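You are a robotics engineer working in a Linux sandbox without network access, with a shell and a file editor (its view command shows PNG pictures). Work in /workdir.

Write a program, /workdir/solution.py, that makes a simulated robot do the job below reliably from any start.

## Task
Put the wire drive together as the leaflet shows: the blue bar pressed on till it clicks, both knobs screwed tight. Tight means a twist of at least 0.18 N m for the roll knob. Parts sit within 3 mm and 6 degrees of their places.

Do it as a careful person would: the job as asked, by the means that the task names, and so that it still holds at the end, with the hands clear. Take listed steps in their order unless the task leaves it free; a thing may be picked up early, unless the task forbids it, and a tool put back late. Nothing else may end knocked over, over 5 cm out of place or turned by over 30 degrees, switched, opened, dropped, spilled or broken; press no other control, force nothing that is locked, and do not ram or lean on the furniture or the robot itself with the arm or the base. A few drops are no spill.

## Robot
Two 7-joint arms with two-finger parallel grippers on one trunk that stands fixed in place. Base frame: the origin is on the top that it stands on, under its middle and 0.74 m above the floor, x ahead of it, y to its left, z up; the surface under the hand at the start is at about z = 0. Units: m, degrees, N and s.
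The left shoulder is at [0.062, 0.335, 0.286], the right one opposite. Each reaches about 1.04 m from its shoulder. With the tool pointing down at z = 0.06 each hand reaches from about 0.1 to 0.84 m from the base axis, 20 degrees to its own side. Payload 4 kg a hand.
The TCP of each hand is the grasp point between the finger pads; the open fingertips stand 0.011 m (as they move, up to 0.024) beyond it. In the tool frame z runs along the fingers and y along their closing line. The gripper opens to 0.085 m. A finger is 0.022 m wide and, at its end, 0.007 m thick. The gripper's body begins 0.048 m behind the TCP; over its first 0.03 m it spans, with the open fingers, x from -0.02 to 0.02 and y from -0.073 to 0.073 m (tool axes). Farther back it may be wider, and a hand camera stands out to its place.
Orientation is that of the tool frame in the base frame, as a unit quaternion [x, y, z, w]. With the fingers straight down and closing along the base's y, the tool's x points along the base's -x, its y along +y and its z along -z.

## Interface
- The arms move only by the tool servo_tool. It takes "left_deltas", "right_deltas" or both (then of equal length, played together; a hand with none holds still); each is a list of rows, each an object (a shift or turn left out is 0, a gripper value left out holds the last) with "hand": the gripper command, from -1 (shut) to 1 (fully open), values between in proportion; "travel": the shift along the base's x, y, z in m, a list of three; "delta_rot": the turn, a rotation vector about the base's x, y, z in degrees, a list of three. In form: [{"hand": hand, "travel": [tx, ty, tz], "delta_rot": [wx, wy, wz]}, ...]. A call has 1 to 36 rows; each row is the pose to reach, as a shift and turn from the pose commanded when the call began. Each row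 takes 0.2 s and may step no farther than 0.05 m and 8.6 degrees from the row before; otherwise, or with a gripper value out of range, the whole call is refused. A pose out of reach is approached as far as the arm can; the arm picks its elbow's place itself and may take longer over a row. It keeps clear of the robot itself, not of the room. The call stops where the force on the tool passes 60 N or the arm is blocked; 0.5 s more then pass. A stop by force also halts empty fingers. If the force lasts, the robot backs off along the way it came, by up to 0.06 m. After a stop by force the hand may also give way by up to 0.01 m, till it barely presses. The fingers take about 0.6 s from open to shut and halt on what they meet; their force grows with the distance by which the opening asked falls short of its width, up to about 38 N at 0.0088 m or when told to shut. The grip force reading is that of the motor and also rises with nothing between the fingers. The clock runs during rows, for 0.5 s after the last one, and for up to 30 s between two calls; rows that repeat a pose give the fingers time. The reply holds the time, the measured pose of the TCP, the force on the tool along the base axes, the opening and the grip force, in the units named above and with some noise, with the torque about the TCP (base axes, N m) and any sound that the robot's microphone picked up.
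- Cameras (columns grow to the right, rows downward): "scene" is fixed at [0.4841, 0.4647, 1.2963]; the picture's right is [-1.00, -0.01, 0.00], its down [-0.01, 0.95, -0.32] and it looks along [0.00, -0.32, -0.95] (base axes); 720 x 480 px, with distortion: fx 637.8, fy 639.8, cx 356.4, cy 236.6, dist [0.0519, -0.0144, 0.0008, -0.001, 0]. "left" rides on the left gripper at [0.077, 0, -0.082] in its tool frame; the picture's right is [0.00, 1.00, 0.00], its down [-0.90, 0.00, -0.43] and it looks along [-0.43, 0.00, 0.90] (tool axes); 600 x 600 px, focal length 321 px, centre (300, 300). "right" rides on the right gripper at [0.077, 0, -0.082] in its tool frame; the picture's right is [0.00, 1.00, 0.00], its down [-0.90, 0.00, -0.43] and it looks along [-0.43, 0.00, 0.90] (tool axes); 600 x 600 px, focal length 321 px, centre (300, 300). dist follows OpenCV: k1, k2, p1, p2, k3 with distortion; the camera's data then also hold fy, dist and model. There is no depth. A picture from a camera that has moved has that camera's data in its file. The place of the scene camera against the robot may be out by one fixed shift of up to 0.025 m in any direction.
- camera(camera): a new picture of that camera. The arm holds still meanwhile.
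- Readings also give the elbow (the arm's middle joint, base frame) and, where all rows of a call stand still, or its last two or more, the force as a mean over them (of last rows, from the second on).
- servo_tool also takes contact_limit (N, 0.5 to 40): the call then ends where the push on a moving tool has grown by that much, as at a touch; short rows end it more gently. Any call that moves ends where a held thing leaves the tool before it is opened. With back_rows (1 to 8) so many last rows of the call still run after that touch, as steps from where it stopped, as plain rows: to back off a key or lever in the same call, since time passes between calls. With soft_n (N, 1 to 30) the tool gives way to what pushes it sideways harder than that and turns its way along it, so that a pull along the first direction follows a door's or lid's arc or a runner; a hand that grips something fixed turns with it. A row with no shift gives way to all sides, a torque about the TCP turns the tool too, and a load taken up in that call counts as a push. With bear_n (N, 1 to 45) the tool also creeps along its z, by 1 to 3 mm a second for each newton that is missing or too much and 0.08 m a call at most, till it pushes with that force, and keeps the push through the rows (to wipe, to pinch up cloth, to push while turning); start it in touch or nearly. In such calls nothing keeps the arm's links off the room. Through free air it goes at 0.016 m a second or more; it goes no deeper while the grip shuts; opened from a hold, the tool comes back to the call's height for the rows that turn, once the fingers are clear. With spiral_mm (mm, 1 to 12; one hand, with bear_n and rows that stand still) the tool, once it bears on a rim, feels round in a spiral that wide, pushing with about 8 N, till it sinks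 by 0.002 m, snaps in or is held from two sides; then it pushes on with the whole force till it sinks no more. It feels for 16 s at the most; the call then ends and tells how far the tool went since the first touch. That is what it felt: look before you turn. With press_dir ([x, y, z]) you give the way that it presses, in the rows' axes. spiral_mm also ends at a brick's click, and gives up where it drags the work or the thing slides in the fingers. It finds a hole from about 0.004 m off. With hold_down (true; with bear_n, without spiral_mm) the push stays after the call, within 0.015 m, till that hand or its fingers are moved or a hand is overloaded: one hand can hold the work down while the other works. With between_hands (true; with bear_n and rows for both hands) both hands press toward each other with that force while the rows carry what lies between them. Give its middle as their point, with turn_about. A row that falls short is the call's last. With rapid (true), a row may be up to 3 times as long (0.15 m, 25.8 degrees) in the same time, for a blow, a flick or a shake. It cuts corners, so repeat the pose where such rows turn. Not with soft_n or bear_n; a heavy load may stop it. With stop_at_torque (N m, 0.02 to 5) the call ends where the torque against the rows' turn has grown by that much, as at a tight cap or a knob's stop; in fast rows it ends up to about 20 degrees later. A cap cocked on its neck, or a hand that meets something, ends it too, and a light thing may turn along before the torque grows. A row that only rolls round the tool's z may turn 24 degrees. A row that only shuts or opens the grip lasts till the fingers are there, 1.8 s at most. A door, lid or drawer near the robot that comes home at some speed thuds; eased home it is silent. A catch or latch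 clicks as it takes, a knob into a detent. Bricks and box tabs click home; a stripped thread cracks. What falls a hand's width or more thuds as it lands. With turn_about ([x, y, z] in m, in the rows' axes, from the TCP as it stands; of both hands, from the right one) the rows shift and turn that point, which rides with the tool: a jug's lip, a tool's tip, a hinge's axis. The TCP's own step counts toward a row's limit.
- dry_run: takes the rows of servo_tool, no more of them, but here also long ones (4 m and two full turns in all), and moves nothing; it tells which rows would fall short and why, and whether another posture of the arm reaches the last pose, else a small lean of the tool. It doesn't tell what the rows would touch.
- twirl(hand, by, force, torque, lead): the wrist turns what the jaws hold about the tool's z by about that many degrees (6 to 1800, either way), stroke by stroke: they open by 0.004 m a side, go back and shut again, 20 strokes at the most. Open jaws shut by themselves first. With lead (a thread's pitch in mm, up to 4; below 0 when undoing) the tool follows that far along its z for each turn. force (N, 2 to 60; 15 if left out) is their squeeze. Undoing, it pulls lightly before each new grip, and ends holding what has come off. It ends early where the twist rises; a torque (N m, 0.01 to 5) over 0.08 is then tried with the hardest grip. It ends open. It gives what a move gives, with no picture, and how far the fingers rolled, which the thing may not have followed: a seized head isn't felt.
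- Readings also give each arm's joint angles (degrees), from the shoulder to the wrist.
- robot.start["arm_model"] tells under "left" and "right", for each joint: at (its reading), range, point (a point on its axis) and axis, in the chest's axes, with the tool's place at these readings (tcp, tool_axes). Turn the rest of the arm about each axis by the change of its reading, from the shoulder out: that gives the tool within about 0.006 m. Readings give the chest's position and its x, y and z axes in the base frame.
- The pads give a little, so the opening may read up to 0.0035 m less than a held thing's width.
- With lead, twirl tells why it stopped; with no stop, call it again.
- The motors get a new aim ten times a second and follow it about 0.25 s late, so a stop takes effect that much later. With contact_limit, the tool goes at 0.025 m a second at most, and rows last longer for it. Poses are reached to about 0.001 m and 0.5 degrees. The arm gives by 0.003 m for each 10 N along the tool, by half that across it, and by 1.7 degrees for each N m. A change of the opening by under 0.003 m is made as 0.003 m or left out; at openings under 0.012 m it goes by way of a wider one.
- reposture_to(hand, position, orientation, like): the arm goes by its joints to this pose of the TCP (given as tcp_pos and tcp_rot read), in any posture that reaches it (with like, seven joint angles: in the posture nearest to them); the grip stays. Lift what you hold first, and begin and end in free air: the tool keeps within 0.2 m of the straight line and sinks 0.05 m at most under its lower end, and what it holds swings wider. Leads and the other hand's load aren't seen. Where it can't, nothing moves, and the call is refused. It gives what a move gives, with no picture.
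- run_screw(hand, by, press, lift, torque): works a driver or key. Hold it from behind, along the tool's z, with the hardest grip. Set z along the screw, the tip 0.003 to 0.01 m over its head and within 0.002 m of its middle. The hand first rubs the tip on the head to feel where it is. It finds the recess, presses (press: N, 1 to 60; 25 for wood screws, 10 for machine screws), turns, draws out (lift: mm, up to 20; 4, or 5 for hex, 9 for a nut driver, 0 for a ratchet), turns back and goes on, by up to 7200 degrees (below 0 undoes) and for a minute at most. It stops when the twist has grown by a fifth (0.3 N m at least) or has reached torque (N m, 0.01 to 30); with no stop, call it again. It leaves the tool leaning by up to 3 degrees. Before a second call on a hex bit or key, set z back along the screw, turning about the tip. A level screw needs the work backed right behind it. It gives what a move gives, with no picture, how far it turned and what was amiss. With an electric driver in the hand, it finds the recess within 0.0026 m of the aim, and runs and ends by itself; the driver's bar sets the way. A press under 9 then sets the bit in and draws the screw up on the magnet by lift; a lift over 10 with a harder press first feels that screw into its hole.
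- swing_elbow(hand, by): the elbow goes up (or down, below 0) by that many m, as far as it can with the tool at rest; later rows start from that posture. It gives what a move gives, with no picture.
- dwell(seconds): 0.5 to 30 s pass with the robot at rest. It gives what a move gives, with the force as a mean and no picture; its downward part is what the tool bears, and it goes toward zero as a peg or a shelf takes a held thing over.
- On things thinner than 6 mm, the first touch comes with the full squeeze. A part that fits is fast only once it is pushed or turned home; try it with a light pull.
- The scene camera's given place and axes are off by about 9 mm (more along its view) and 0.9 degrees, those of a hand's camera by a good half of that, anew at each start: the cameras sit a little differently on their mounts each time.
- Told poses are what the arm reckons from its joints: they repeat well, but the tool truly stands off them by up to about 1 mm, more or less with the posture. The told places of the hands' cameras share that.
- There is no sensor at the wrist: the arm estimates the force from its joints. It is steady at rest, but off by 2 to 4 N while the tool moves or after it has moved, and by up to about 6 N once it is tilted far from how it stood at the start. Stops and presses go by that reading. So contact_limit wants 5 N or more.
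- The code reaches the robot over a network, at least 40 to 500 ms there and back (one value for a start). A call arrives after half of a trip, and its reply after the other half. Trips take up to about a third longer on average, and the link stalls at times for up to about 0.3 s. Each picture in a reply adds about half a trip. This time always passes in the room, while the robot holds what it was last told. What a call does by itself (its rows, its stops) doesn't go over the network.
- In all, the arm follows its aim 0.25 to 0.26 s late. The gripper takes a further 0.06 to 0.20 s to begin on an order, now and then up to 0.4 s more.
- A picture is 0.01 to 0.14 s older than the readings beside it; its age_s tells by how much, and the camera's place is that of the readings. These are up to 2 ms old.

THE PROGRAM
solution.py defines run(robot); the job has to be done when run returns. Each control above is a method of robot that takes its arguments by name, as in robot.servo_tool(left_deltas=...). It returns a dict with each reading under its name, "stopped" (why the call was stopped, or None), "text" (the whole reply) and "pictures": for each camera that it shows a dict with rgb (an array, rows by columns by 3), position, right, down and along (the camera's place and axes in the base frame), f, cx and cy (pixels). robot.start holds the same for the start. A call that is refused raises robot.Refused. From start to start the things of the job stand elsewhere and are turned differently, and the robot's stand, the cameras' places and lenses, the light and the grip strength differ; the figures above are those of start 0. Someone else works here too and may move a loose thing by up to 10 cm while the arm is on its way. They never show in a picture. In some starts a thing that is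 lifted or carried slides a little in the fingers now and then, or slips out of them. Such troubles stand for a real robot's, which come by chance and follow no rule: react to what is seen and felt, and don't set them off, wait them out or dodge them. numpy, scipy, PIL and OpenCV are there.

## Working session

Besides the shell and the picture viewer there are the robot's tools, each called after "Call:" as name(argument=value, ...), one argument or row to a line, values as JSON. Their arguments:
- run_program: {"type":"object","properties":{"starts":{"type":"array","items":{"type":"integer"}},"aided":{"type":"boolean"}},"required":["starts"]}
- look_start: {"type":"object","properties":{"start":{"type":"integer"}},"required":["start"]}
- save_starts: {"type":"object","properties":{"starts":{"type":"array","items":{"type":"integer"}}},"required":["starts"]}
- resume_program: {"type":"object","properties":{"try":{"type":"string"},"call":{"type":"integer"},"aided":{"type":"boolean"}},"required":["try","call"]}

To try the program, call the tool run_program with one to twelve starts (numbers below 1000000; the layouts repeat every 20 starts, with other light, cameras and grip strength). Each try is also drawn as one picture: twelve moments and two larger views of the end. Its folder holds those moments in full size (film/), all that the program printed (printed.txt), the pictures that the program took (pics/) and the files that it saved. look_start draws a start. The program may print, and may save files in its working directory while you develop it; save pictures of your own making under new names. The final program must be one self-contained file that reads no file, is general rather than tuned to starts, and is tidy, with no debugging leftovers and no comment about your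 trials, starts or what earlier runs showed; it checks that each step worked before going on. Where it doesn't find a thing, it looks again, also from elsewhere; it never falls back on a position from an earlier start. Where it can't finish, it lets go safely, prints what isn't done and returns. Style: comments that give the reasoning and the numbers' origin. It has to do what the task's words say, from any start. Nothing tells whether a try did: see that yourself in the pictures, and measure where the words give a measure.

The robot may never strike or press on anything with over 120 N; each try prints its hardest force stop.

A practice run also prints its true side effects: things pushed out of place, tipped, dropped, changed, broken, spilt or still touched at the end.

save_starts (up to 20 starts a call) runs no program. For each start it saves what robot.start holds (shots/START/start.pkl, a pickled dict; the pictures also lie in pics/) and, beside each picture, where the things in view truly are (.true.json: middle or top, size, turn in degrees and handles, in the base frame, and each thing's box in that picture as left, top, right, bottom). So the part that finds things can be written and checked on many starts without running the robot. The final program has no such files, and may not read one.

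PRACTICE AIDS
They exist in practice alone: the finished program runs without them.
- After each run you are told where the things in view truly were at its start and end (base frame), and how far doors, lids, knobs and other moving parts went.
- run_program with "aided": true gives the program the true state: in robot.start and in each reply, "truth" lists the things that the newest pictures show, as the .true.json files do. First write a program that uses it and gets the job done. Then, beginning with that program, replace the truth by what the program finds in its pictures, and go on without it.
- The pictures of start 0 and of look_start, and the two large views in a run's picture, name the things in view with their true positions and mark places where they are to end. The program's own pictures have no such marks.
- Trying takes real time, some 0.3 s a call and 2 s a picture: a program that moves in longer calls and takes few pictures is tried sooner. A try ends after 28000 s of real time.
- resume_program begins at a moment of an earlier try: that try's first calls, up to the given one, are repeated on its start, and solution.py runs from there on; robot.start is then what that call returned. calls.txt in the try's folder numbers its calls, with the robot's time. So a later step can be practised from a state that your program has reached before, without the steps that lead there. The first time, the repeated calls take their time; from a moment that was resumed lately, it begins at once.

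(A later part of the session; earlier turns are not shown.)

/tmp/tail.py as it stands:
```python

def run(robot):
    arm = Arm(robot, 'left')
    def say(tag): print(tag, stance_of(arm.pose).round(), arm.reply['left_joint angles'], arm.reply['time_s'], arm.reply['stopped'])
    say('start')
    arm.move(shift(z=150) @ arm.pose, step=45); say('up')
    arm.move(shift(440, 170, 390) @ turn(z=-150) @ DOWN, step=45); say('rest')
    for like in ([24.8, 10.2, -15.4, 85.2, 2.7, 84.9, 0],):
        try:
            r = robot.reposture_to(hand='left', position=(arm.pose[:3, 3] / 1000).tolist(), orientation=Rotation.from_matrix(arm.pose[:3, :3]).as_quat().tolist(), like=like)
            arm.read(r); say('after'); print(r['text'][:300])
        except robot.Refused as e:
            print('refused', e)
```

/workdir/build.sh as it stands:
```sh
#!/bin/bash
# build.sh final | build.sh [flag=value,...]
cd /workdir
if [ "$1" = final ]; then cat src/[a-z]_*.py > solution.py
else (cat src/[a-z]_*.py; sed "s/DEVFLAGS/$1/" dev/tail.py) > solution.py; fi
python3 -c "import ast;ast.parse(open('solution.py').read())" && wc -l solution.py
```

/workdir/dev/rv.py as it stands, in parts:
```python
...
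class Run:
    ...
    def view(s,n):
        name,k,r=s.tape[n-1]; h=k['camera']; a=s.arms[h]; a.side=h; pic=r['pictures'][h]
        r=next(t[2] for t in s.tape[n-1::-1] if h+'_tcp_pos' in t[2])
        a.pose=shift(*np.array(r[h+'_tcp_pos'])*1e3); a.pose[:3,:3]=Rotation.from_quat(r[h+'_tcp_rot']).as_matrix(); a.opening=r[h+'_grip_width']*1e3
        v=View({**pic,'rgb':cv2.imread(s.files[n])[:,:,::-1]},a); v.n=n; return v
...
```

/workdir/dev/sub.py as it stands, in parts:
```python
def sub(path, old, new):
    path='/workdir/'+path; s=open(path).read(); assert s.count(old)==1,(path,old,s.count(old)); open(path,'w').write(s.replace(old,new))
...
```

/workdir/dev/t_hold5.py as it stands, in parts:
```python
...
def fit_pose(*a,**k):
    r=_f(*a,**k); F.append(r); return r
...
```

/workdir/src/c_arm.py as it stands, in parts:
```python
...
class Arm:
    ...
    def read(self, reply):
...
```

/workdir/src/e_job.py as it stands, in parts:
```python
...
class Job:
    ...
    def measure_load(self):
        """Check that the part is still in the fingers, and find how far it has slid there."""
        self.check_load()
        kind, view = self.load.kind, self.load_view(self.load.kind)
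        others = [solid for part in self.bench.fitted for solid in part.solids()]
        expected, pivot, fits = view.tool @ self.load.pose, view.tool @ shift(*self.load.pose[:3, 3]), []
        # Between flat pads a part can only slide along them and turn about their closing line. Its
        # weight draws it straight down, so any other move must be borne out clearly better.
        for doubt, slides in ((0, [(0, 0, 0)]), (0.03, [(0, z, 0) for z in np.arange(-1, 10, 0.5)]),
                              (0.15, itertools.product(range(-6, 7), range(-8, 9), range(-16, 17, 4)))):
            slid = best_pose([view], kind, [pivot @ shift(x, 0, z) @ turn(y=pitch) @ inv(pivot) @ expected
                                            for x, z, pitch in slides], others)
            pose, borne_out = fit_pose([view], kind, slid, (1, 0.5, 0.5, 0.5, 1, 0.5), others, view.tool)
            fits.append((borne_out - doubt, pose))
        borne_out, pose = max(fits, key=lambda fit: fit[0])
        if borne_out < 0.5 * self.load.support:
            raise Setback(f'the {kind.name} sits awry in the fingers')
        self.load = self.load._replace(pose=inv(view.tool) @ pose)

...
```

```bash
cd /workdir; cat > /tmp/ed.py <<'EOF'
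exec(open('/workdir/dev/sub.py').read())
sub('src/e_job.py', "for doubt, slides in ((0, [(0, 0, 0)]), (0.03, [(0, z, 0) for z in np.arange(-1, 10, 0.5)]),\n                              (0.15,", "for doubt, slides in ((0, [(0, z, 0) for z in np.arange(-1, 10, 0.5)]),\n                              (0.2,")
sub('src/e_job.py', "fit_pose([view], kind, slid, (1, 0.5, 0.5, 0.5, 1, 0.5), others, view.tool)", "fit_pose([view], kind, slid, (0.5, 0.5, 1, 0.5, 1, 0.5), others, view.tool)")
EOF
python3 /tmp/ed.py; python3 dev/t_hold5.py; cat src/d_plan.py
```

```text
308 212 press s0.94 moved [0.1 0.2 0.3] -1 | [0.1 0.2 0.3] 0.75 [-2.   0.3  2.6] 0.70
309 116 drive s0.97 moved [-0.   0.2  4.8] -0 | [-0.   0.2  4.8] 0.90 [-0.   0.2  4.8] 0.90
311 132 drive s0.97 moved [ 0.  -0.1  4.1] -1 | [ 0.  -0.1  4.1] 0.90 [-0.2 -0.1  4.4] 0.96
312 148 press s0.74 moved [0.2 0.8 0.3] -1 | [0.2 0.8 0.3] 0.85 [ 2.8  0.3 -2.9] 0.72
312 227 keepe s0.80 moved [-0.1 -0.4 -1. ] 0 | [-0.1 -0.4 -1. ] 0.87 [-0.7 -0.4 -0.4] 0.86
313 193 press s0.76 moved [0. 0. 1.] -1 | [0. 0. 1.] 0.91 [0.1 0.1 1. ] 0.79
313 216 press s0.83 moved [ 0.1 -0.4  2.8] -0 | [ 0.1 -0.4  2.8] 0.84 [ 0.1 -0.4  2.8] 0.84
313 338 roll  s0.83 moved [ 0.2 -0.8  3. ] -0 | [ 0.2 -0.8  3. ] 0.84 [ 3.8 -0.  -0.8] 0.53
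314 181 press s0.73 moved [-0.3  0.2  0.8] -0 | [-0.3  0.2  0.8] 0.83 [-3.   0.3  3.2] 0.72
314 213 keepe s0.83 moved [ 0.6 -0.4  0.7] -2 | [ 0.6 -0.4  0.7] 0.86 [ 0.4 -0.4  1.3] 0.83
315 58 wire  s0.92 moved [0.  0.2 1.2] 0 | [0.  0.2 1.2] 0.89 [0.  0.2 1.2] 0.89
315 81 drive s0.97 moved [ 0.2 -0.2  1.5] -0 | [ 0.2 -0.2  1.5] 0.96 [-0.3 -0.2  2.1] 0.91
315 280 roll  s0.80 moved [0.2 0.1 4.9] 0 | [0.2 0.1 4.9] 0.82 [0.2 0.1 5. ] 0.83
316 122 press s0.86 moved [-0.4  1.  -0.6] 0 | [-0.4  1.  -0.6] 0.91 [ 2.6  0.3 -4.5] 0.65
319 143 wire  s0.77 moved [-0.1 -0.1  1.8] 0 | [-0.1 -0.1  1.8] 0.76 [-0.9 -0.1  2.8] 0.74
319 285 drive s0.44 moved [ 1.  -0.2  0. ] -1 | [ 1.  -0.2  0. ] 0.92 [ 1.4 -0.1 -0.5] 0.86
403 288 drive s0.23 moved [ 0.7  0.2 -0.8] -1 | [ 0.7  0.2 -0.8] 0.78 [0.9 0.2 0. ] 0.69
403 386 press s0.06 moved [ 0.2 -0.8  0.8] -1 | [ 0.2 -0.8  0.8] 0.89 [-0.8 -0.7  1.8] 0.90
405 137 wire  s0.84 moved [-0.1 -0.4 -0.1] 0 | [-0.1 -0.4 -0.1] 0.66 [-1.  -0.5  8.3] 0.76
406 131 wire  s0.77 moved [-0.  -0.3  1. ] -0 | [-0.  -0.3  1. ] 0.82 [-0.8 -0.3  2.1] 0.87
406 211 drive s0.13 moved [ 0.4 -0.1 -1.3] 1 | [ 0.4 -0.1 -1.3] 0.75 [ 0.4 -0.1 -1.3] 0.75
406 316 drive s0.12 moved [ 0.8 -0.4 -0.5] -1 | [ 0.8 -0.4 -0.5] 0.76 [ 0.8 -0.5  0.3] 0.77
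407 228 drive s0.95 moved [ 0.4  0.3 -0.2] 0 | [ 0.4  0.3 -0.2] 0.79 [ 0.9  0.3 -0.7] 0.83
407 633 drive s0.95 moved [ 0.6  0.1 -0.7] -1 | [ 0.6  0.1 -0.7] 0.88 [ 0.6  0.1 -0.7] 0.88
408 503 press s0.58 moved [-0.   0.1  1. ] -0 | [-0.   0.1  1. ] 0.87 [-0.   0.1  1. ] 0.87
500 75 wire  s0.77 moved [-0.2 -0.1 -0.9] -0 | [-0.2 -0.1 -0.9] 0.66 [-0.2 -0.1 -0.9] 0.66
501 152 drive s0.82 moved [ 0.3 -0.7 -0.5] -1 | [ 0.3 -0.7 -0.5] 0.82 [ 0.3 -0.7 -0.5] 0.82
503 162 drive s0.95 moved [ 0.2  0.1 -1.1] 0 | [ 0.2  0.1 -1.1] 0.90 [ 0.2  0.1 -1.1] 0.90
504 194 keepe s0.94 moved [ 0.1 -0.6 -0.7] 0 | [ 0.1 -0.6 -0.7] 0.93 [ 0.6 -0.6 -1.4] 0.94
507 60 wire  s0.66 moved [-0.   0.1  3.6] 0 | [-0.   0.1  3.6] 0.92 [0.1 0.1 3.4] 0.94
507 164 wire  s0.79 moved [-0.1  0.2  2. ] 0 | [-0.1  0.2  2. ] 0.85 [-1.   0.2  3.1] 0.87
507 259 drive s0.94 moved [0.  0.3 4. ] -0 | [0.  0.3 4. ] 0.88 [0.  0.3 4. ] 0.88
507 473 roll  s0.82 moved [-0.5  0.2 -0.5] -0 | [-0.5  0.2 -0.5] 0.68 [-3.8 -0.1  3.5] 0.74
508 80 wire  s0.95 moved [-0.1  0.   5.9] -0 | [-0.1  0.   5.9] 0.90 [-0.1  0.   5.9] 0.90
509 103 drive s0.92 moved [ 0.4  0.  -0.8] -1 | [ 0.4  0.  -0.8] 0.93 [ 0.4  0.  -0.8] 0.92
510 257 roll  s0.79 moved [-0.3 -0.6  0.6] -0 | [-0.3 -0.6  0.6] 0.78 [-2.8 -0.5  3.3] 0.65
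wire guide 41 [-0.06, -0.09, 0.22] [0.08, 0.17, 0.32] take support [0.55, 0.66, 0.76]
drive roll 61 [0.33, 0.03, -0.5] [0.33, 0.18, 0.53] take support [0.12, 0.83, 0.96]
pressure roll 56 [-0.17, 0.06, 0.22] [0.19, 0.22, 0.33] take support [0.06, 0.73, 0.8]
keeper bar 27 [0.08, -0.03, -0.18] [0.1, 0.16, 0.32] take support [0.78, 0.82, 0.88]
roll knob 49 [-0.19, 0.01, 0.38] [0.19, 0.17, 0.38] take support [0.43, 0.77, 0.82]


# ---------------------------------------------------------------------------- the table

class Bench:
    """What stands on the table, as far as it has been seen."""

    def __init__(self, housing, leaflet, length):
        self.fitted, self.loose = [], []
        self.unseen = np.zeros((0, 3))  # places that a search has still to look at
        self.proven = [(0, 0), (60, 335), (60, -335)]  # places where something was seen to stand on the table
        self.place(housing, leaflet, length)

    def place(self, housing, leaflet, length):
        self.housing, self.leaflet = housing, leaflet
        self.board = leaflet_solids(leaflet, length)
        self.fixed_points = np.vstack([solid.skin(10) for solid in self.board + STAND]
                                      + [solid.skin(4) for solid in placed(HOUSING.solids, housing)])

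    def fixtures(self):
        return (self.board + STAND + placed(HOUSING.solids, self.housing, 3)
                + [solid for part in self.fitted for solid in part.solids(2)])

    def solids(self, *left_out):
        return placed(HOUSING.solids, self.housing) + [solid for part in self.fitted + self.loose
                                                       if part not in left_out for solid in part.solids()]

    def obstacles(self, *left_out):
        """Points on everything that the hand must not touch."""
        return np.vstack([self.fixed_points] + [apply(part.pose, part.kind.skin)
                                                for part in self.fitted + self.loose if part not in left_out])

    def update(self, view):
        """Take in the loose parts that a picture shows, and return them."""
        tints = Tints(view, self.fixtures())
        seen = spot_parts(view, tints, self.fixtures())
        for old in list(self.loose):
            twin = next((new for new in seen if new.overlaps(old)), None)
            body = view.silhouette(old.solids(-1)) > 0
            if (twin is None or twin.kind is not old.kind) and body.sum() > 100 and not old.is_perched:
                # Where the colours fail, the edges may still show it where it was.
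                again, borne_out = traced_part(view, old.kind, old.pose, self.fixtures())
                if borne_out > 0.7 and again.trust > (twin.trust if twin else 0):
                    seen, twin = [new for new in seen if new is not twin] + [again], again
            if twin is None:
                if body.sum() > 20 and tints.table[body].mean() > 0.7:
                    self.loose.remove(old)
            elif twin.trust > 0.7 * old.trust:
                self.loose.remove(old)
            else:
                seen.remove(twin)
        self.loose += seen
        self.proven += [part.pose[:2, 3] for part in seen if part.trust > 0.8]
        shown = view.inside(view.project(self.unseen), 30) & (view.detail_at(self.unseen) > 0.8)
        shown &= ~hidden_by(placed(self.fixtures(), np.eye(4), 8) + view.hand(8), self.unseen, view.eye)
        self.unseen = self.unseen[~shown]
        return seen

    def add_perched(self, kind, place, pictures):
        """Take in a part that lies on something round a place. Each picture comes with where to look in it."""
        for view, _ in pictures:
            self.update(view)
        # Taken to lie flat, such a part may have been half recognized.
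        vague = [part for part in self.loose
                 if part.kind is kind and part.trust < 1.2 and norm((part.pose - place)[:2, 3]) > 5]
        clues = [Clues(view, Tints(view, self.fixtures()), kind, where) for view, where in pictures]
        part = clues and perched_part(clues, kind, place, self.solids(*vague))
        if part:
            self.loose = [other for other in self.loose if other not in vague or not other.overlaps(part)] + [part]

    def begin_search(self):
        """Count all places as unseen where a part may lie within reach."""
        places = np.array([(x, y, 10.0) for x in range(80, 1000, 30) for y in range(-480, 500, 30)])
        self.unseen = places[room_from(self.fixtures(), places) > 3]

    def free_spots(self):
        """Places with room for a part and the fingers.

        They lie between things that stand on the table, so they are surely on it too.
        """
        outline = cv2.convexHull(np.float32([*self.proven, self.housing[:2, 3], self.leaflet[:2, 3]]))
        obstacles = self.obstacles()
        obstacles = obstacles[obstacles[:, 2] < 100, :2]
        return [(x, y) for x in range(0, 900, 25) for y in range(-500, 500, 25)
                if cv2.pointPolygonTest(outline, (x, y), True) > 20
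                and norm(obstacles - (x, y), axis=1).min() > 60]


# ---------------------------------------------------------------------------- planning

STAND_OFF = 70.0   # the last look at a part is taken from so far back
PICK_GAP = 10.0    # the fingers come down so much wider than the part
NARROW_GAP = 5.0   # or so much where there is little room, as on the housing
SWEEP_LENGTH = 50.0  # makes room for a finger and its heel
LOOSE_HEIGHT = 31.0  # the tallest part; one may stand anywhere, unseen

# The tool's pose on a part, the part's width there, and the tool's pose that then seats the
# part: None if the grasp is only good for moving it to a free spot.
Grasp = namedtuple('Grasp', 'tool width home gap', defaults=[PICK_GAP])
# Where the shut fingertips meet a part, and the way that they then slide it: from behind, or by its top.
Sweep = namedtuple('Sweep', 'tool way is_on_top')
# A part in the fingers, with its pose in the tool's frame and the support for that pose.
Load = namedtuple('Load', 'kind pose width support')


@functools.lru_cache(maxsize=64)
def hand_solids(width, gap):
    """The hand as it opens by a gap round a width. The palm, known less well, counts as 4 mm larger."""
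    solids = finger_solids(width + gap, fingertip(width)) + placed(PALM, np.eye(4), 4)
    return solids, np.vstack([solid.corners() for solid in solids])


def clearance(tool, width, gap, obstacles, load=None, floor=0.0):
    """The least distance from the hand and its load to the obstacles and the floor."""
    solids, corners = hand_solids(width, gap)
    if load:
        solids = solids + placed(load.kind.solids, load.pose)
        corners = np.vstack([corners, apply(load.pose, load.kind.corners)])
    local = apply(inv(tool), obstacles)
    local = local[((local > corners.min(0) - 20) & (local < corners.max(0) + 20)).all(1)]
    return min([20, apply(tool, corners)[:, 2].min() - floor]
               + [solid.distance(local).min() for solid in solids if len(local)])


def lean_of(tool):
    return angle_between(tool[:3, 2], -UP)


def closing_along(line):
    """The yaw that lays y along a level line."""
    return turn(z=np.degrees(np.arctan2(-line[0], line[1])))


def purchase(pinch, in_tool):
    """How far inside the rims of both pads a part is touched."""
    tip, depths = fingertip(pinch.width), []
    for face in pinch.faces:
        x, _, z = apply(in_tool, face).T
        depths.append(np.minimum(PAD_HALF_WIDTH - np.abs(x), tip - z).max())
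    return min(depths)


def landing(load):
    """The tool's pose that puts its load down at the origin, as nearly upright as it can, or None.

    The pads must be level and the hand clear of the table. The tool may lean by 60 degrees,
    but past 46 a roll is rather let go at a slant.
    """
    def flaws(tool):
        part = tool @ load.pose
        return load.kind.quarter_turns(part), tool[2, 2] > -0.69, -abs(part[2, 2])

    tools = load.kind.lyings @ inv(load.pose)
    corners = hand_solids(load.width, PICK_GAP)[1]
    tools = [tool for tool in tools[(tools[:, 2, 2] < -0.49) & (np.abs(tools[:, 2, 1]) < 0.1)]
             if apply(tool, corners)[:, 2].min() > 1]
    return min(tools, key=flaws, default=None)


def released(load, tool):
    return Part(load.kind, load.kind.settled(tool @ load.pose))


class Planner:
    """Chooses grasps, viewpoints and routes for one arm."""

    def __init__(self, arm, bench):
        self.arm, self.bench = arm, bench
        self.tried = []  # tool poses used for the part at hand; if it takes another go, others come first

    def repeats(self, tool):
        return sum(apart(tool, old) < 15 and norm(turn_of(inv(old) @ tool)) < 25 for old in self.tried)

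    def effort(self, tool):
        """Lower for an upright tool with its wrist in mid-range, and near its present yaw."""
        swing = abs(self.arm.stance(tool)[5] - self.arm.stance()[5])
        roll = abs(self.arm.roll_at(tool))
        return 3 * lean_of(tool) + max(roll - 90, 0) + 0.3 * swing + 150 * self.repeats(tool)

    def holds(self, kind, seat):
        """Grasps, given in a part's frame, in which the hand can seat it; each with a cost."""
        obstacles, found = self.bench.obstacles(*(part for part in self.bench.loose if part.is_perched)), []
        for (line, width, _), offset in itertools.product(kind.pinches, kind.offsets):
            hold = closing_along(line) @ shift(offset, 0, kind.tips + fingertip(width)) @ DOWN
            tool = seat @ hold
            if line[2] == 0 and self.arm.reaches(tool, shift(z=80) @ tool):
                room = clearance(tool, width, NARROW_GAP, obstacles)
                if room > 1.2:
                    cost = 60 * max(2.8 - room, 0) + 2 * abs(offset)
                    found.append((cost + max(abs(self.arm.roll_at(tool)) - 90, 0), Grasp(hold, width, tool)))
        return found

    def best(self, options, part):
        """The cheapest of (cost, grasp) options that has room; tight ones come last."""
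        obstacles = self.bench.obstacles(part)
        options = [(cost + self.effort(grasp.tool), grasp) for cost, grasp in options
                   if self.arm.reaches(grasp.tool, grasp.tool @ shift(z=-STAND_OFF))
                   and self.repeats(grasp.tool) < 2]
        options.sort(key=lambda option: option[0])
        rooms, given = {}, set()
        for gap, least in ((PICK_GAP, 4), (PICK_GAP, 1), (NARROW_GAP, 0.5)):
            for _, grasp in options:
                key = grasp.tool.round(2).tobytes()
                if (key, gap) not in rooms:
                    # The fingertips come near the table on purpose, so it counts as lower.
                    rooms[key, gap] = min(clearance(grasp.tool @ shift(z=-back), grasp.width, gap, obstacles, floor=-2)
                                          for back in (0, STAND_OFF / 3, STAND_OFF))
                if rooms[key, gap] > least and key not in given:
                    given.add(key)
                    yield grasp._replace(gap=gap)

    def direct_grasps(self, part, holds):
        turns = [turn(z=yaw) for yaw in range(0, 360, part.kind.period or 10)]
        return self.best([(cost, hold._replace(tool=part.pose @ same @ hold.tool))
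                          for cost, hold in holds for same in turns], part)

    def free_grasps(self, part, righting):
        """Grasps with a leaning tool, for giving a part a quarter turn or just moving it."""
        kind, options = part.kind, []
        turns_left = 2 if part.is_perched else kind.quarter_turns(part.pose) - righting
        leans = (35, 40, 45, 50, 55) if righting and not kind.is_roll else (0, 15, 30, 45, 55)
        pitches = set(np.outer(leans, (-1, 1)).flat)
        offsets = (0, -22, 22, -35, 35) if kind is BAR else (0, -5, 5, -8, 8, -11, 11)
        lifts = range(0, 21, 4) if part.is_perched else (0,)
        waist = kind.waist if righting or kind is KNOB else 0
        for pinch in kind.pinches:
            closing = part.pose[:3, :3] @ pinch.line
            if abs(closing[2]) > (0.6 if part.is_perched else 0.09):
                continue
            frame = closing_along(closing) @ turn(x=np.degrees(np.arcsin(closing[2])) * part.is_perched)
            middle = apply(part.pose, waist * (UP - pinch.line[2] * pinch.line))
            for pitch, offset, lift in itertools.product(pitches, offsets, lifts):
                axes = frame @ turn(y=pitch) @ DOWN
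                # The pads' square ends are centred on this point; their corners stay off the table.
                point = middle + apply(frame, np.array([offset, 0, lift]))
                point[2] = max(point[2], 3 + PAD_HALF_WIDTH * (abs(axes[2, 0]) + abs(axes[2, 2])))
                tool = shift(*point) @ axes @ shift(z=PAD_HALF_WIDTH - fingertip(pinch.width))
                load = Load(kind, inv(tool) @ part.pose, pinch.width, 0)
                depth = purchase(pinch, load.pose)
                after = landing(load) if depth > 3 and self.arm.reaches(tool) else None
                if after is not None and kind.quarter_turns(after @ load.pose) <= turns_left:
                    cost = 4 * lean_of(after) + 3 * abs(offset) + 15 * max(8 - depth, 0)
                    options.append((cost, Grasp(tool, pinch.width, None)))
        return self.best(options, part)

    def onward_grasps(self, part, holds):
        """Grasps that take a part to its seat or, if it is not upright, a quarter turn nearer to that."""
        if part.is_perched:
            return iter(())
        return self.direct_grasps(part, holds) if part.is_upright() else self.free_grasps(part, True)

    def resting_places(self, load, holds):
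        """Poses of the tool that set the load down on a free spot, as nearly upright as it can.

        With `holds`, the part must then lie so that the next grasp can take it onward.
        """
        obstacles, down = self.bench.obstacles(), landing(load)
        # Best is a spot in the middle of the arm's reach, near by, and not on the other arm's side.
        spots = sorted(self.bench.free_spots(),
                       key=lambda spot: abs(norm(spot - self.arm.shoulder[:2]) - 520)
                       + 0.3 * norm(spot - self.arm.pose[:2, 3]) + max(-self.arm.outward * spot[1], 0))
        for spot in spots[:40] if down is not None else ():
            tools = [shift(*spot) @ turn(z=yaw) @ down for yaw in range(0, 360, 20)]
            tools = [tool for tool in tools if self.arm.reaches(tool, tool @ shift(z=-STAND_OFF))]
            for tool in sorted(tools, key=self.effort):
                room = min(clearance(pose, load.width, PICK_GAP, obstacles, load, floor=-8)
                           for pose in (tool, shift(z=45) @ tool, tool @ shift(z=-STAND_OFF)))
                if room > 7 and (not holds or next(self.onward_grasps(released(load, tool), holds), None)):
                    yield tool
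                    break

    def grasp(self, part, holds):
        """The best way to take a part onward, or else to a better place on the table."""
        for grasp in itertools.chain(itertools.islice(self.onward_grasps(part, holds), 6),
                                     itertools.islice(self.free_grasps(part, False), 6)):
            load = Load(part.kind, inv(grasp.tool) @ part.pose, grasp.width, 0)
            if grasp.home is not None or next(self.resting_places(load, holds), None) is not None:
                return grasp
        return None

    def ways_out(self, part):
        """Level ways that bring a part into the open without running into anything, best first."""
        others = self.bench.board + STAND + self.bench.solids(part)
        skin, ways = apply(part.pose, part.kind.skin), []
        for way in SWEEP_LENGTH * circle(24):
            first, *on_the_way, last = (room_from(others, skin + share * way).min() for share in np.linspace(0, 1, 9))
            overlap = max(min(first, 0) - min(*on_the_way, last), 0)
            ways.append((10 * overlap - min(last, 50) + 0.2 * way @ unit(part.pose[:3, 3] - self.arm.shoulder), way))
        return sorted(ways, key=lambda way: way[0])[:8]

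    def sweeps(self, part):
        """Ways to slide a part that there is no room to grip, best first."""
        skin, middle, touches = apply(part.pose, part.kind.skin), part.pose[:3, 3], []
        top = skin[skin[:, 2] > skin[:, 2].max() - 1]
        # What stands tall or on a round side would shoot out from under the fingertips.
        is_steady = np.ptp(skin[:, 2]) < 20
        for cost, way in self.ways_out(part):
            behind = middle + unit(way) * ((skin - middle) @ unit(way)).min()
            touches += [(cost + back / 2, np.r_[behind[:2], height] - back * unit(way), way, False)
                        for back in (6, 14, 22) for height in (skin[:, 2].min() + 3, middle[2])]
            leading = top[np.argsort(top @ way)[[len(top) // 2, -len(top) // 6]]]
            touches += [(cost + (15 if is_steady else 60), point + 0.2 * (top.mean(0) - point), way, True)
                        for point in leading]
        tools = [turn(*lean * axis) @ turn(z=yaw) @ DOWN for lean in (0, 15, 30, 45)
                 for axis in circle(8 if lean else 1) for yaw in range(0, 360, 30)]
        options = []
        for axes in tools:
            lowest = np.r_[np.clip(-10 * axes[2, :2], -1, 1) * [PAD_HALF_WIDTH, 7.5], fingertip(0)]
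            if self.arm.reaches(shift(*middle) @ axes @ shift(*-lowest)):
                options += [(cost + lean_of(axes) / 2, Sweep(shift(*point) @ axes @ shift(*-lowest), way, is_on_top))
                            for cost, point, way, is_on_top in touches]
        obstacles = self.bench.obstacles(part)
        for _, sweep in sorted(options, key=lambda option: option[0]):
            tool, end = sweep.tool, shift(*sweep.way) @ sweep.tool
            path = [tool, shift(*sweep.way / 2) @ tool, end,
                    *(pose @ shift(z=-back) for pose in (tool, end) for back in (STAND_OFF / 3, STAND_OFF))]
            if (all(clearance(pose, 0, 0, obstacles) > 1.5 for pose in path)
                    and (sweep.is_on_top or clearance(tool, 0, 0, skin) > 2)
                    and self.arm.reaches(*path) and not self.repeats(tool)):
                yield sweep

    def sight(self, tool, part):
        """How good a view the camera has of a part, up to 1; of the guide, it should include the bush."""
        eye = apply(tool, CAMERA)
        is_side_on = part.kind is GUIDE and abs(unit(apply(inv(part.pose), eye))[0]) < 0.3
        hidden = hidden_by(self.bench.fixtures(), apply(part.pose, 0.8 * part.kind.skin), eye)
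        is_flat = unit(eye - part.pose[:3, 3])[2] < 0.5
        return 1 - hidden.mean() - 0.25 * is_side_on - 0.5 * is_flat - 0.3 * self.repeats(tool)

    def vantages(self, point, distances, leans=(0,), rank=lambda tool: 0):
        """Poses from which the hand, open or shut, points at a point and its camera sees it.

        They come by their rank and, within one rank, the nearer and easier ones first.
        """
        axes = apply(closing_along(np.cross(point - self.arm.shoulder, UP)), circle(8))
        tools = [shift(*point) @ turn(*lean * axis) @ turn(z=yaw) @ DOWN @ shift(z=-distance)
                 for distance in distances for lean in leans for axis in axes[:8 if lean else 1]
                 for yaw in range(0, 360, 30)]
        obstacles = self.bench.obstacles()
        for tool in sorted(filter(self.arm.reaches, tools),
                           key=lambda tool: (rank(tool), self.effort(tool) + 3 * norm(tool[:3, 3] - point))):
            if (min(clearance(tool, 0, gap, obstacles, floor=LOOSE_HEIGHT) for gap in (25, FULLY_OPEN)) > 10
                    and not hidden_by(self.bench.board + STAND, point[None], apply(tool, CAMERA))[0]):
                yield tool

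    def flank_views(self, x, y):
        """Poses from which the camera sees two of the housing's flanks and under its plate, at a corner."""
        corner, outside = apply(self.bench.housing, np.array([[x, y, 20], [3 * x, 3 * y, 200]]))
        return self.vantages(corner, [140], (0, 20), lambda tool: norm(apply(tool, CAMERA) - outside) // 30)

    def routes(self, goal, load):
        """Clear ways to the goal, the lowest first: up, across, and down.

        Where the camera would swing into the leaflet, the way bends out in front of it, or the
        turning is done before or after.
        """
        start, end = self.arm.stance(), self.arm.stance(goal)
        obstacles, rooms = self.bench.obstacles(), {}

        def room_at(pose, floor):
            key = (pose.round(1).tobytes(), floor)
            if key not in rooms:
                is_reached = self.arm.roll_at(pose) < np.inf
                rooms[key] = clearance(pose, self.arm.opening, 0, obstacles, load, floor) if is_reached else -99
            return rooms[key]

        def is_clear(stances, room, floor, step=25):
            return all(room_at(pose, floor) >= room for pose in between(stances, step, 12))

        def top(stance, height):
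            """The end of a clear way up: straight, back along the tool, or flatter still."""
            pose, climb = pose_of(stance), max(height - stance[2], 0)
            for slant in (0, 1, 2):
                way = climb * (UP + slant * (pose[:3, 2] / pose[2, 2] - UP))
                if is_clear([stance, stance + np.r_[way, 0, 0, 0]], min(room_at(pose, -9) - 1, 2), -9, 10):
                    return stance + np.r_[way, 0, 0, 0]
            return None

        if norm(end[:2] - start[:2]) < 15 and is_clear([start, end], 5, 0, 10):
            yield [start, end]
        lowest = min(start[2], end[2])
        for height in np.arange(lowest, max(lowest, 300) + 1, 15):
            first, last = top(start, height), top(end, height)
            if first is None:  # a part that is hooked on something can still only leave upward
                first = np.r_[start[:2], height, start[3:]]
            if last is None or room_at(pose_of(last), LOOSE_HEIGHT) < 10:
                continue
            for bend, shares in itertools.product((0, 80, 160), ((0.5, 0.5), (0, 1), (1, 1), (0, 0))):
                middle = (first + last)[:5] / 2 - bend * np.r_[self.bench.leaflet[:3, 1], 0, 0]
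                across = [first, *(np.r_[middle, start[5] + share * (end - start)[5]] for share in shares), last]
                if is_clear(across, 10, LOOSE_HEIGHT):
                    yield [start, *across, end]
```

```bash
cd /workdir; ./build.sh ""; cat dev/key.sh; cat dev/tr.sh; sed -n 70,160p dev/tail.py
```

```text
2218 solution.py
#!/bin/bash
dev/tr.sh $1 ${2:-0} ${3:-9999} ${4:-140} | grep -E "!!|DROPPED|^ *[0-9]+ (take|approach|install)|height_over|follow-> False|tighten|grasp-> None|Traceback|Error" | sed 's/ q7.*Tz[-0-9.]*//; s/Setback //'
#!/bin/bash
# tr.sh run from to [width]
sed 's/left joints allow.*//; s/right joints allow.*//; s/; the commanded pose is now.*//; s/  */ /g; s/\[ /[/g; s/-0\. /0 /g; s/\. / /g' /workdir/runs/$1/trace.txt | awk -v a=${2:-0} -v b=${3:-9999} '$1>=a && $1<=b' | grep -v " pic$" | grep -v "^ *[0-9]* grip-> " | cut -c1-${4:-170}
        d = inv(a[2]) @ r[0]
        note('fit', show(r[0]), 'moved', (r[0] - a[2])[:3, 3].round(2).tolist(), turn_of(d), f's{r[1]:.2f}')
    return r


class Recorder:
    def __init__(s, robot): s.robot, s.start, s.Refused = robot, robot.start, robot.Refused
    def __getattr__(s, name):
        def call(**k):
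            r = getattr(s.robot, name)(**k)
            TAPE.append((name, k, {**r, 'pictures': {c: {**p, 'rgb': None} for c, p in r.get('pictures', {}).items()}}))
            if name == 'dry_run' and 'every row' not in r['text']: note('dry', r['text'][:200])
            if name == 'camera': note('pic')
            return r
        return call


if DEV.get('noscrew'):
    Job.run_down = lambda s, seat: (s.arm.twirl(by=240, force=15, torque=0.25, lead=PITCH), s.rise(50), True)[2]
    _h = Job.height_over
    Job.height_over = lambda s, k, seat: (lambda h: 0.0 if k is KNOB and h is not None else h)(_h(s, k, seat))
if DEV.get('drop'):
    # test harness: lose the load somewhere on the way, once for each part of these kinds
    _follow, _dropped, _rng = Arm.follow, set(), np.random.default_rng(DEV.get('seed', 0) + int(time.time()))
    def follow(s, stances, step, **o):
        job = JOB[0]
        if job.load and step == 30 and sum(map(job.wanted, KINDS)) not in _dropped and job.load.kind.name[0] in DEV['drop'] and stances[-1][2] > 100:
            _dropped.add(sum(map(job.wanted, KINDS))); poses = between(stances, step)
            lo, hi = DEV.get('where', (0.15, 0.7)); far = np.array([norm(p[:2, 3] - stances[0][:2]) for p in poses]); k = int(np.argmax(far >= far[-1] * _rng.uniform(lo, hi))) + 1
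            rows = s.rows(poses[:k][:32] + [poses[min(k, len(poses) - 1)]])
            rows[s.side + '_deltas'][-2]['hand'] = rows[s.side + '_deltas'][-1]['hand'] = 0.2
            s.read(s.robot.servo_tool(**rows)); s.grip(0); note('DROPPED', show(s.pose))
            return False
        return _follow(s, stances, step, **o)
    Arm.follow = follow
if DEV.get('litter'):
    # test harness: drop one chosen part over the housing until it stays there, picture it, and stop
    _follow2, _rng2, _n = Arm.follow, np.random.default_rng(int(time.time() * 1000)), [0]
    _step = int(_rng2.choice(DEV['litter']))
    def follow2(s, stances, step, **o):
        job = JOB[0]
        if job.load and step == 30 and sum(map(job.wanted, KINDS)) <= 8 - _step and stances[-1][2] > 100 and norm(stances[-1][:2] - job.bench.housing[:2, 3]) < 70 and sum(map(job.wanted, KINDS)) not in _n:
            _n.append(sum(map(job.wanted, KINDS)))
            poses = between(stances, step); far = np.array([norm(p[:2, 3] - stances[-1][:2]) for p in poses]); k = int(np.argmax(far <= _rng2.uniform(*DEV.get('far', (8, 60))))) + 1
            if k > 30: _follow2(s, [s.stance()] + [stance_of(p, s.stance()[5]) for p in poses[:k - 20]], 29); poses = poses[k - 20:]; k = 20
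            rows = s.rows(poses[:k] + [poses[min(k, len(poses) - 1)]])
            rows[s.side + '_deltas'][-2]['hand'] = rows[s.side + '_deltas'][-1]['hand'] = 2 * (job.load.width + 9) / 85 - 1
            s.read(s.robot.servo_tool(**rows)); s.grip(0); note('DROPPED', show(s.pose))
            if DEV.get('collect'):
                kind = job.load.kind; job.load = None; job.rise(50); s.grip(85); note('COLLECT', kind.name, sum(map(job.wanted, KINDS)))
                for v in job.circle(apply(job.bench.housing, 60 * UP), (110,) * 4): job.bench.update(v)
                if len(job.known(kind)) < job.wanted(kind): raise Unfinished('collected')
                raise Setback('landed on the table')
            return False
        return _follow2(s, stances, step, **o)
    Arm.follow = follow2
if DEV.get('sweeps'):
    # test harness: the first look at each part finds no grasp, so that it is swept
    _approach, _sweeps, _swept = Job.approach, Planner.sweeps, set()
    def approach(s, part, holds):
        part, grasp = _approach(s, part, holds); n = sum(map(s.wanted, KINDS))
        if n not in _swept: _swept.add(n); return part, None
        return part, grasp
    Job.approach = approach
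    def sweeps(s, part):
        for x in _sweeps(s, part):
            if x.is_on_top == (len(_swept) % 2 == int(JOB[0].bench.housing[0, 3]) % 2): note('SWEEP', show(x.tool), x.way, x.is_on_top); yield x
    Planner.sweeps = sweeps
JOB = []
_do = Job.do
Job.do = lambda s: (JOB.append(s), _do(s))[1]
_run = run
def run(robot):
    t0 = time.time()
    try:
        _run(Recorder(robot))
    except Exception:
        note(traceback.format_exc()); print(traceback.format_exc()[-600:])
    finally:
        if 'REPLAY' not in globals():
            open('trace.txt', 'w').write('\n'.join(TRACE) + '\n')
            pickle.dump(({**robot.start, 'pictures': {}}, TAPE, TRACE, *([(JOB[0].arm.mount, JOB[0].bench.housing, JOB[0].bench.leaflet, JOB[0].arm.offset)] if JOB and JOB[0].bench else [])), open('log.pkl', 'wb'))
        print(f'{len(TAPE)} calls, {time.time() - t0:.0f} s;', list(dict.fromkeys(l.split('!! ')[1].replace('Setback ', '') for l in TRACE if '!! ' in l)))
```

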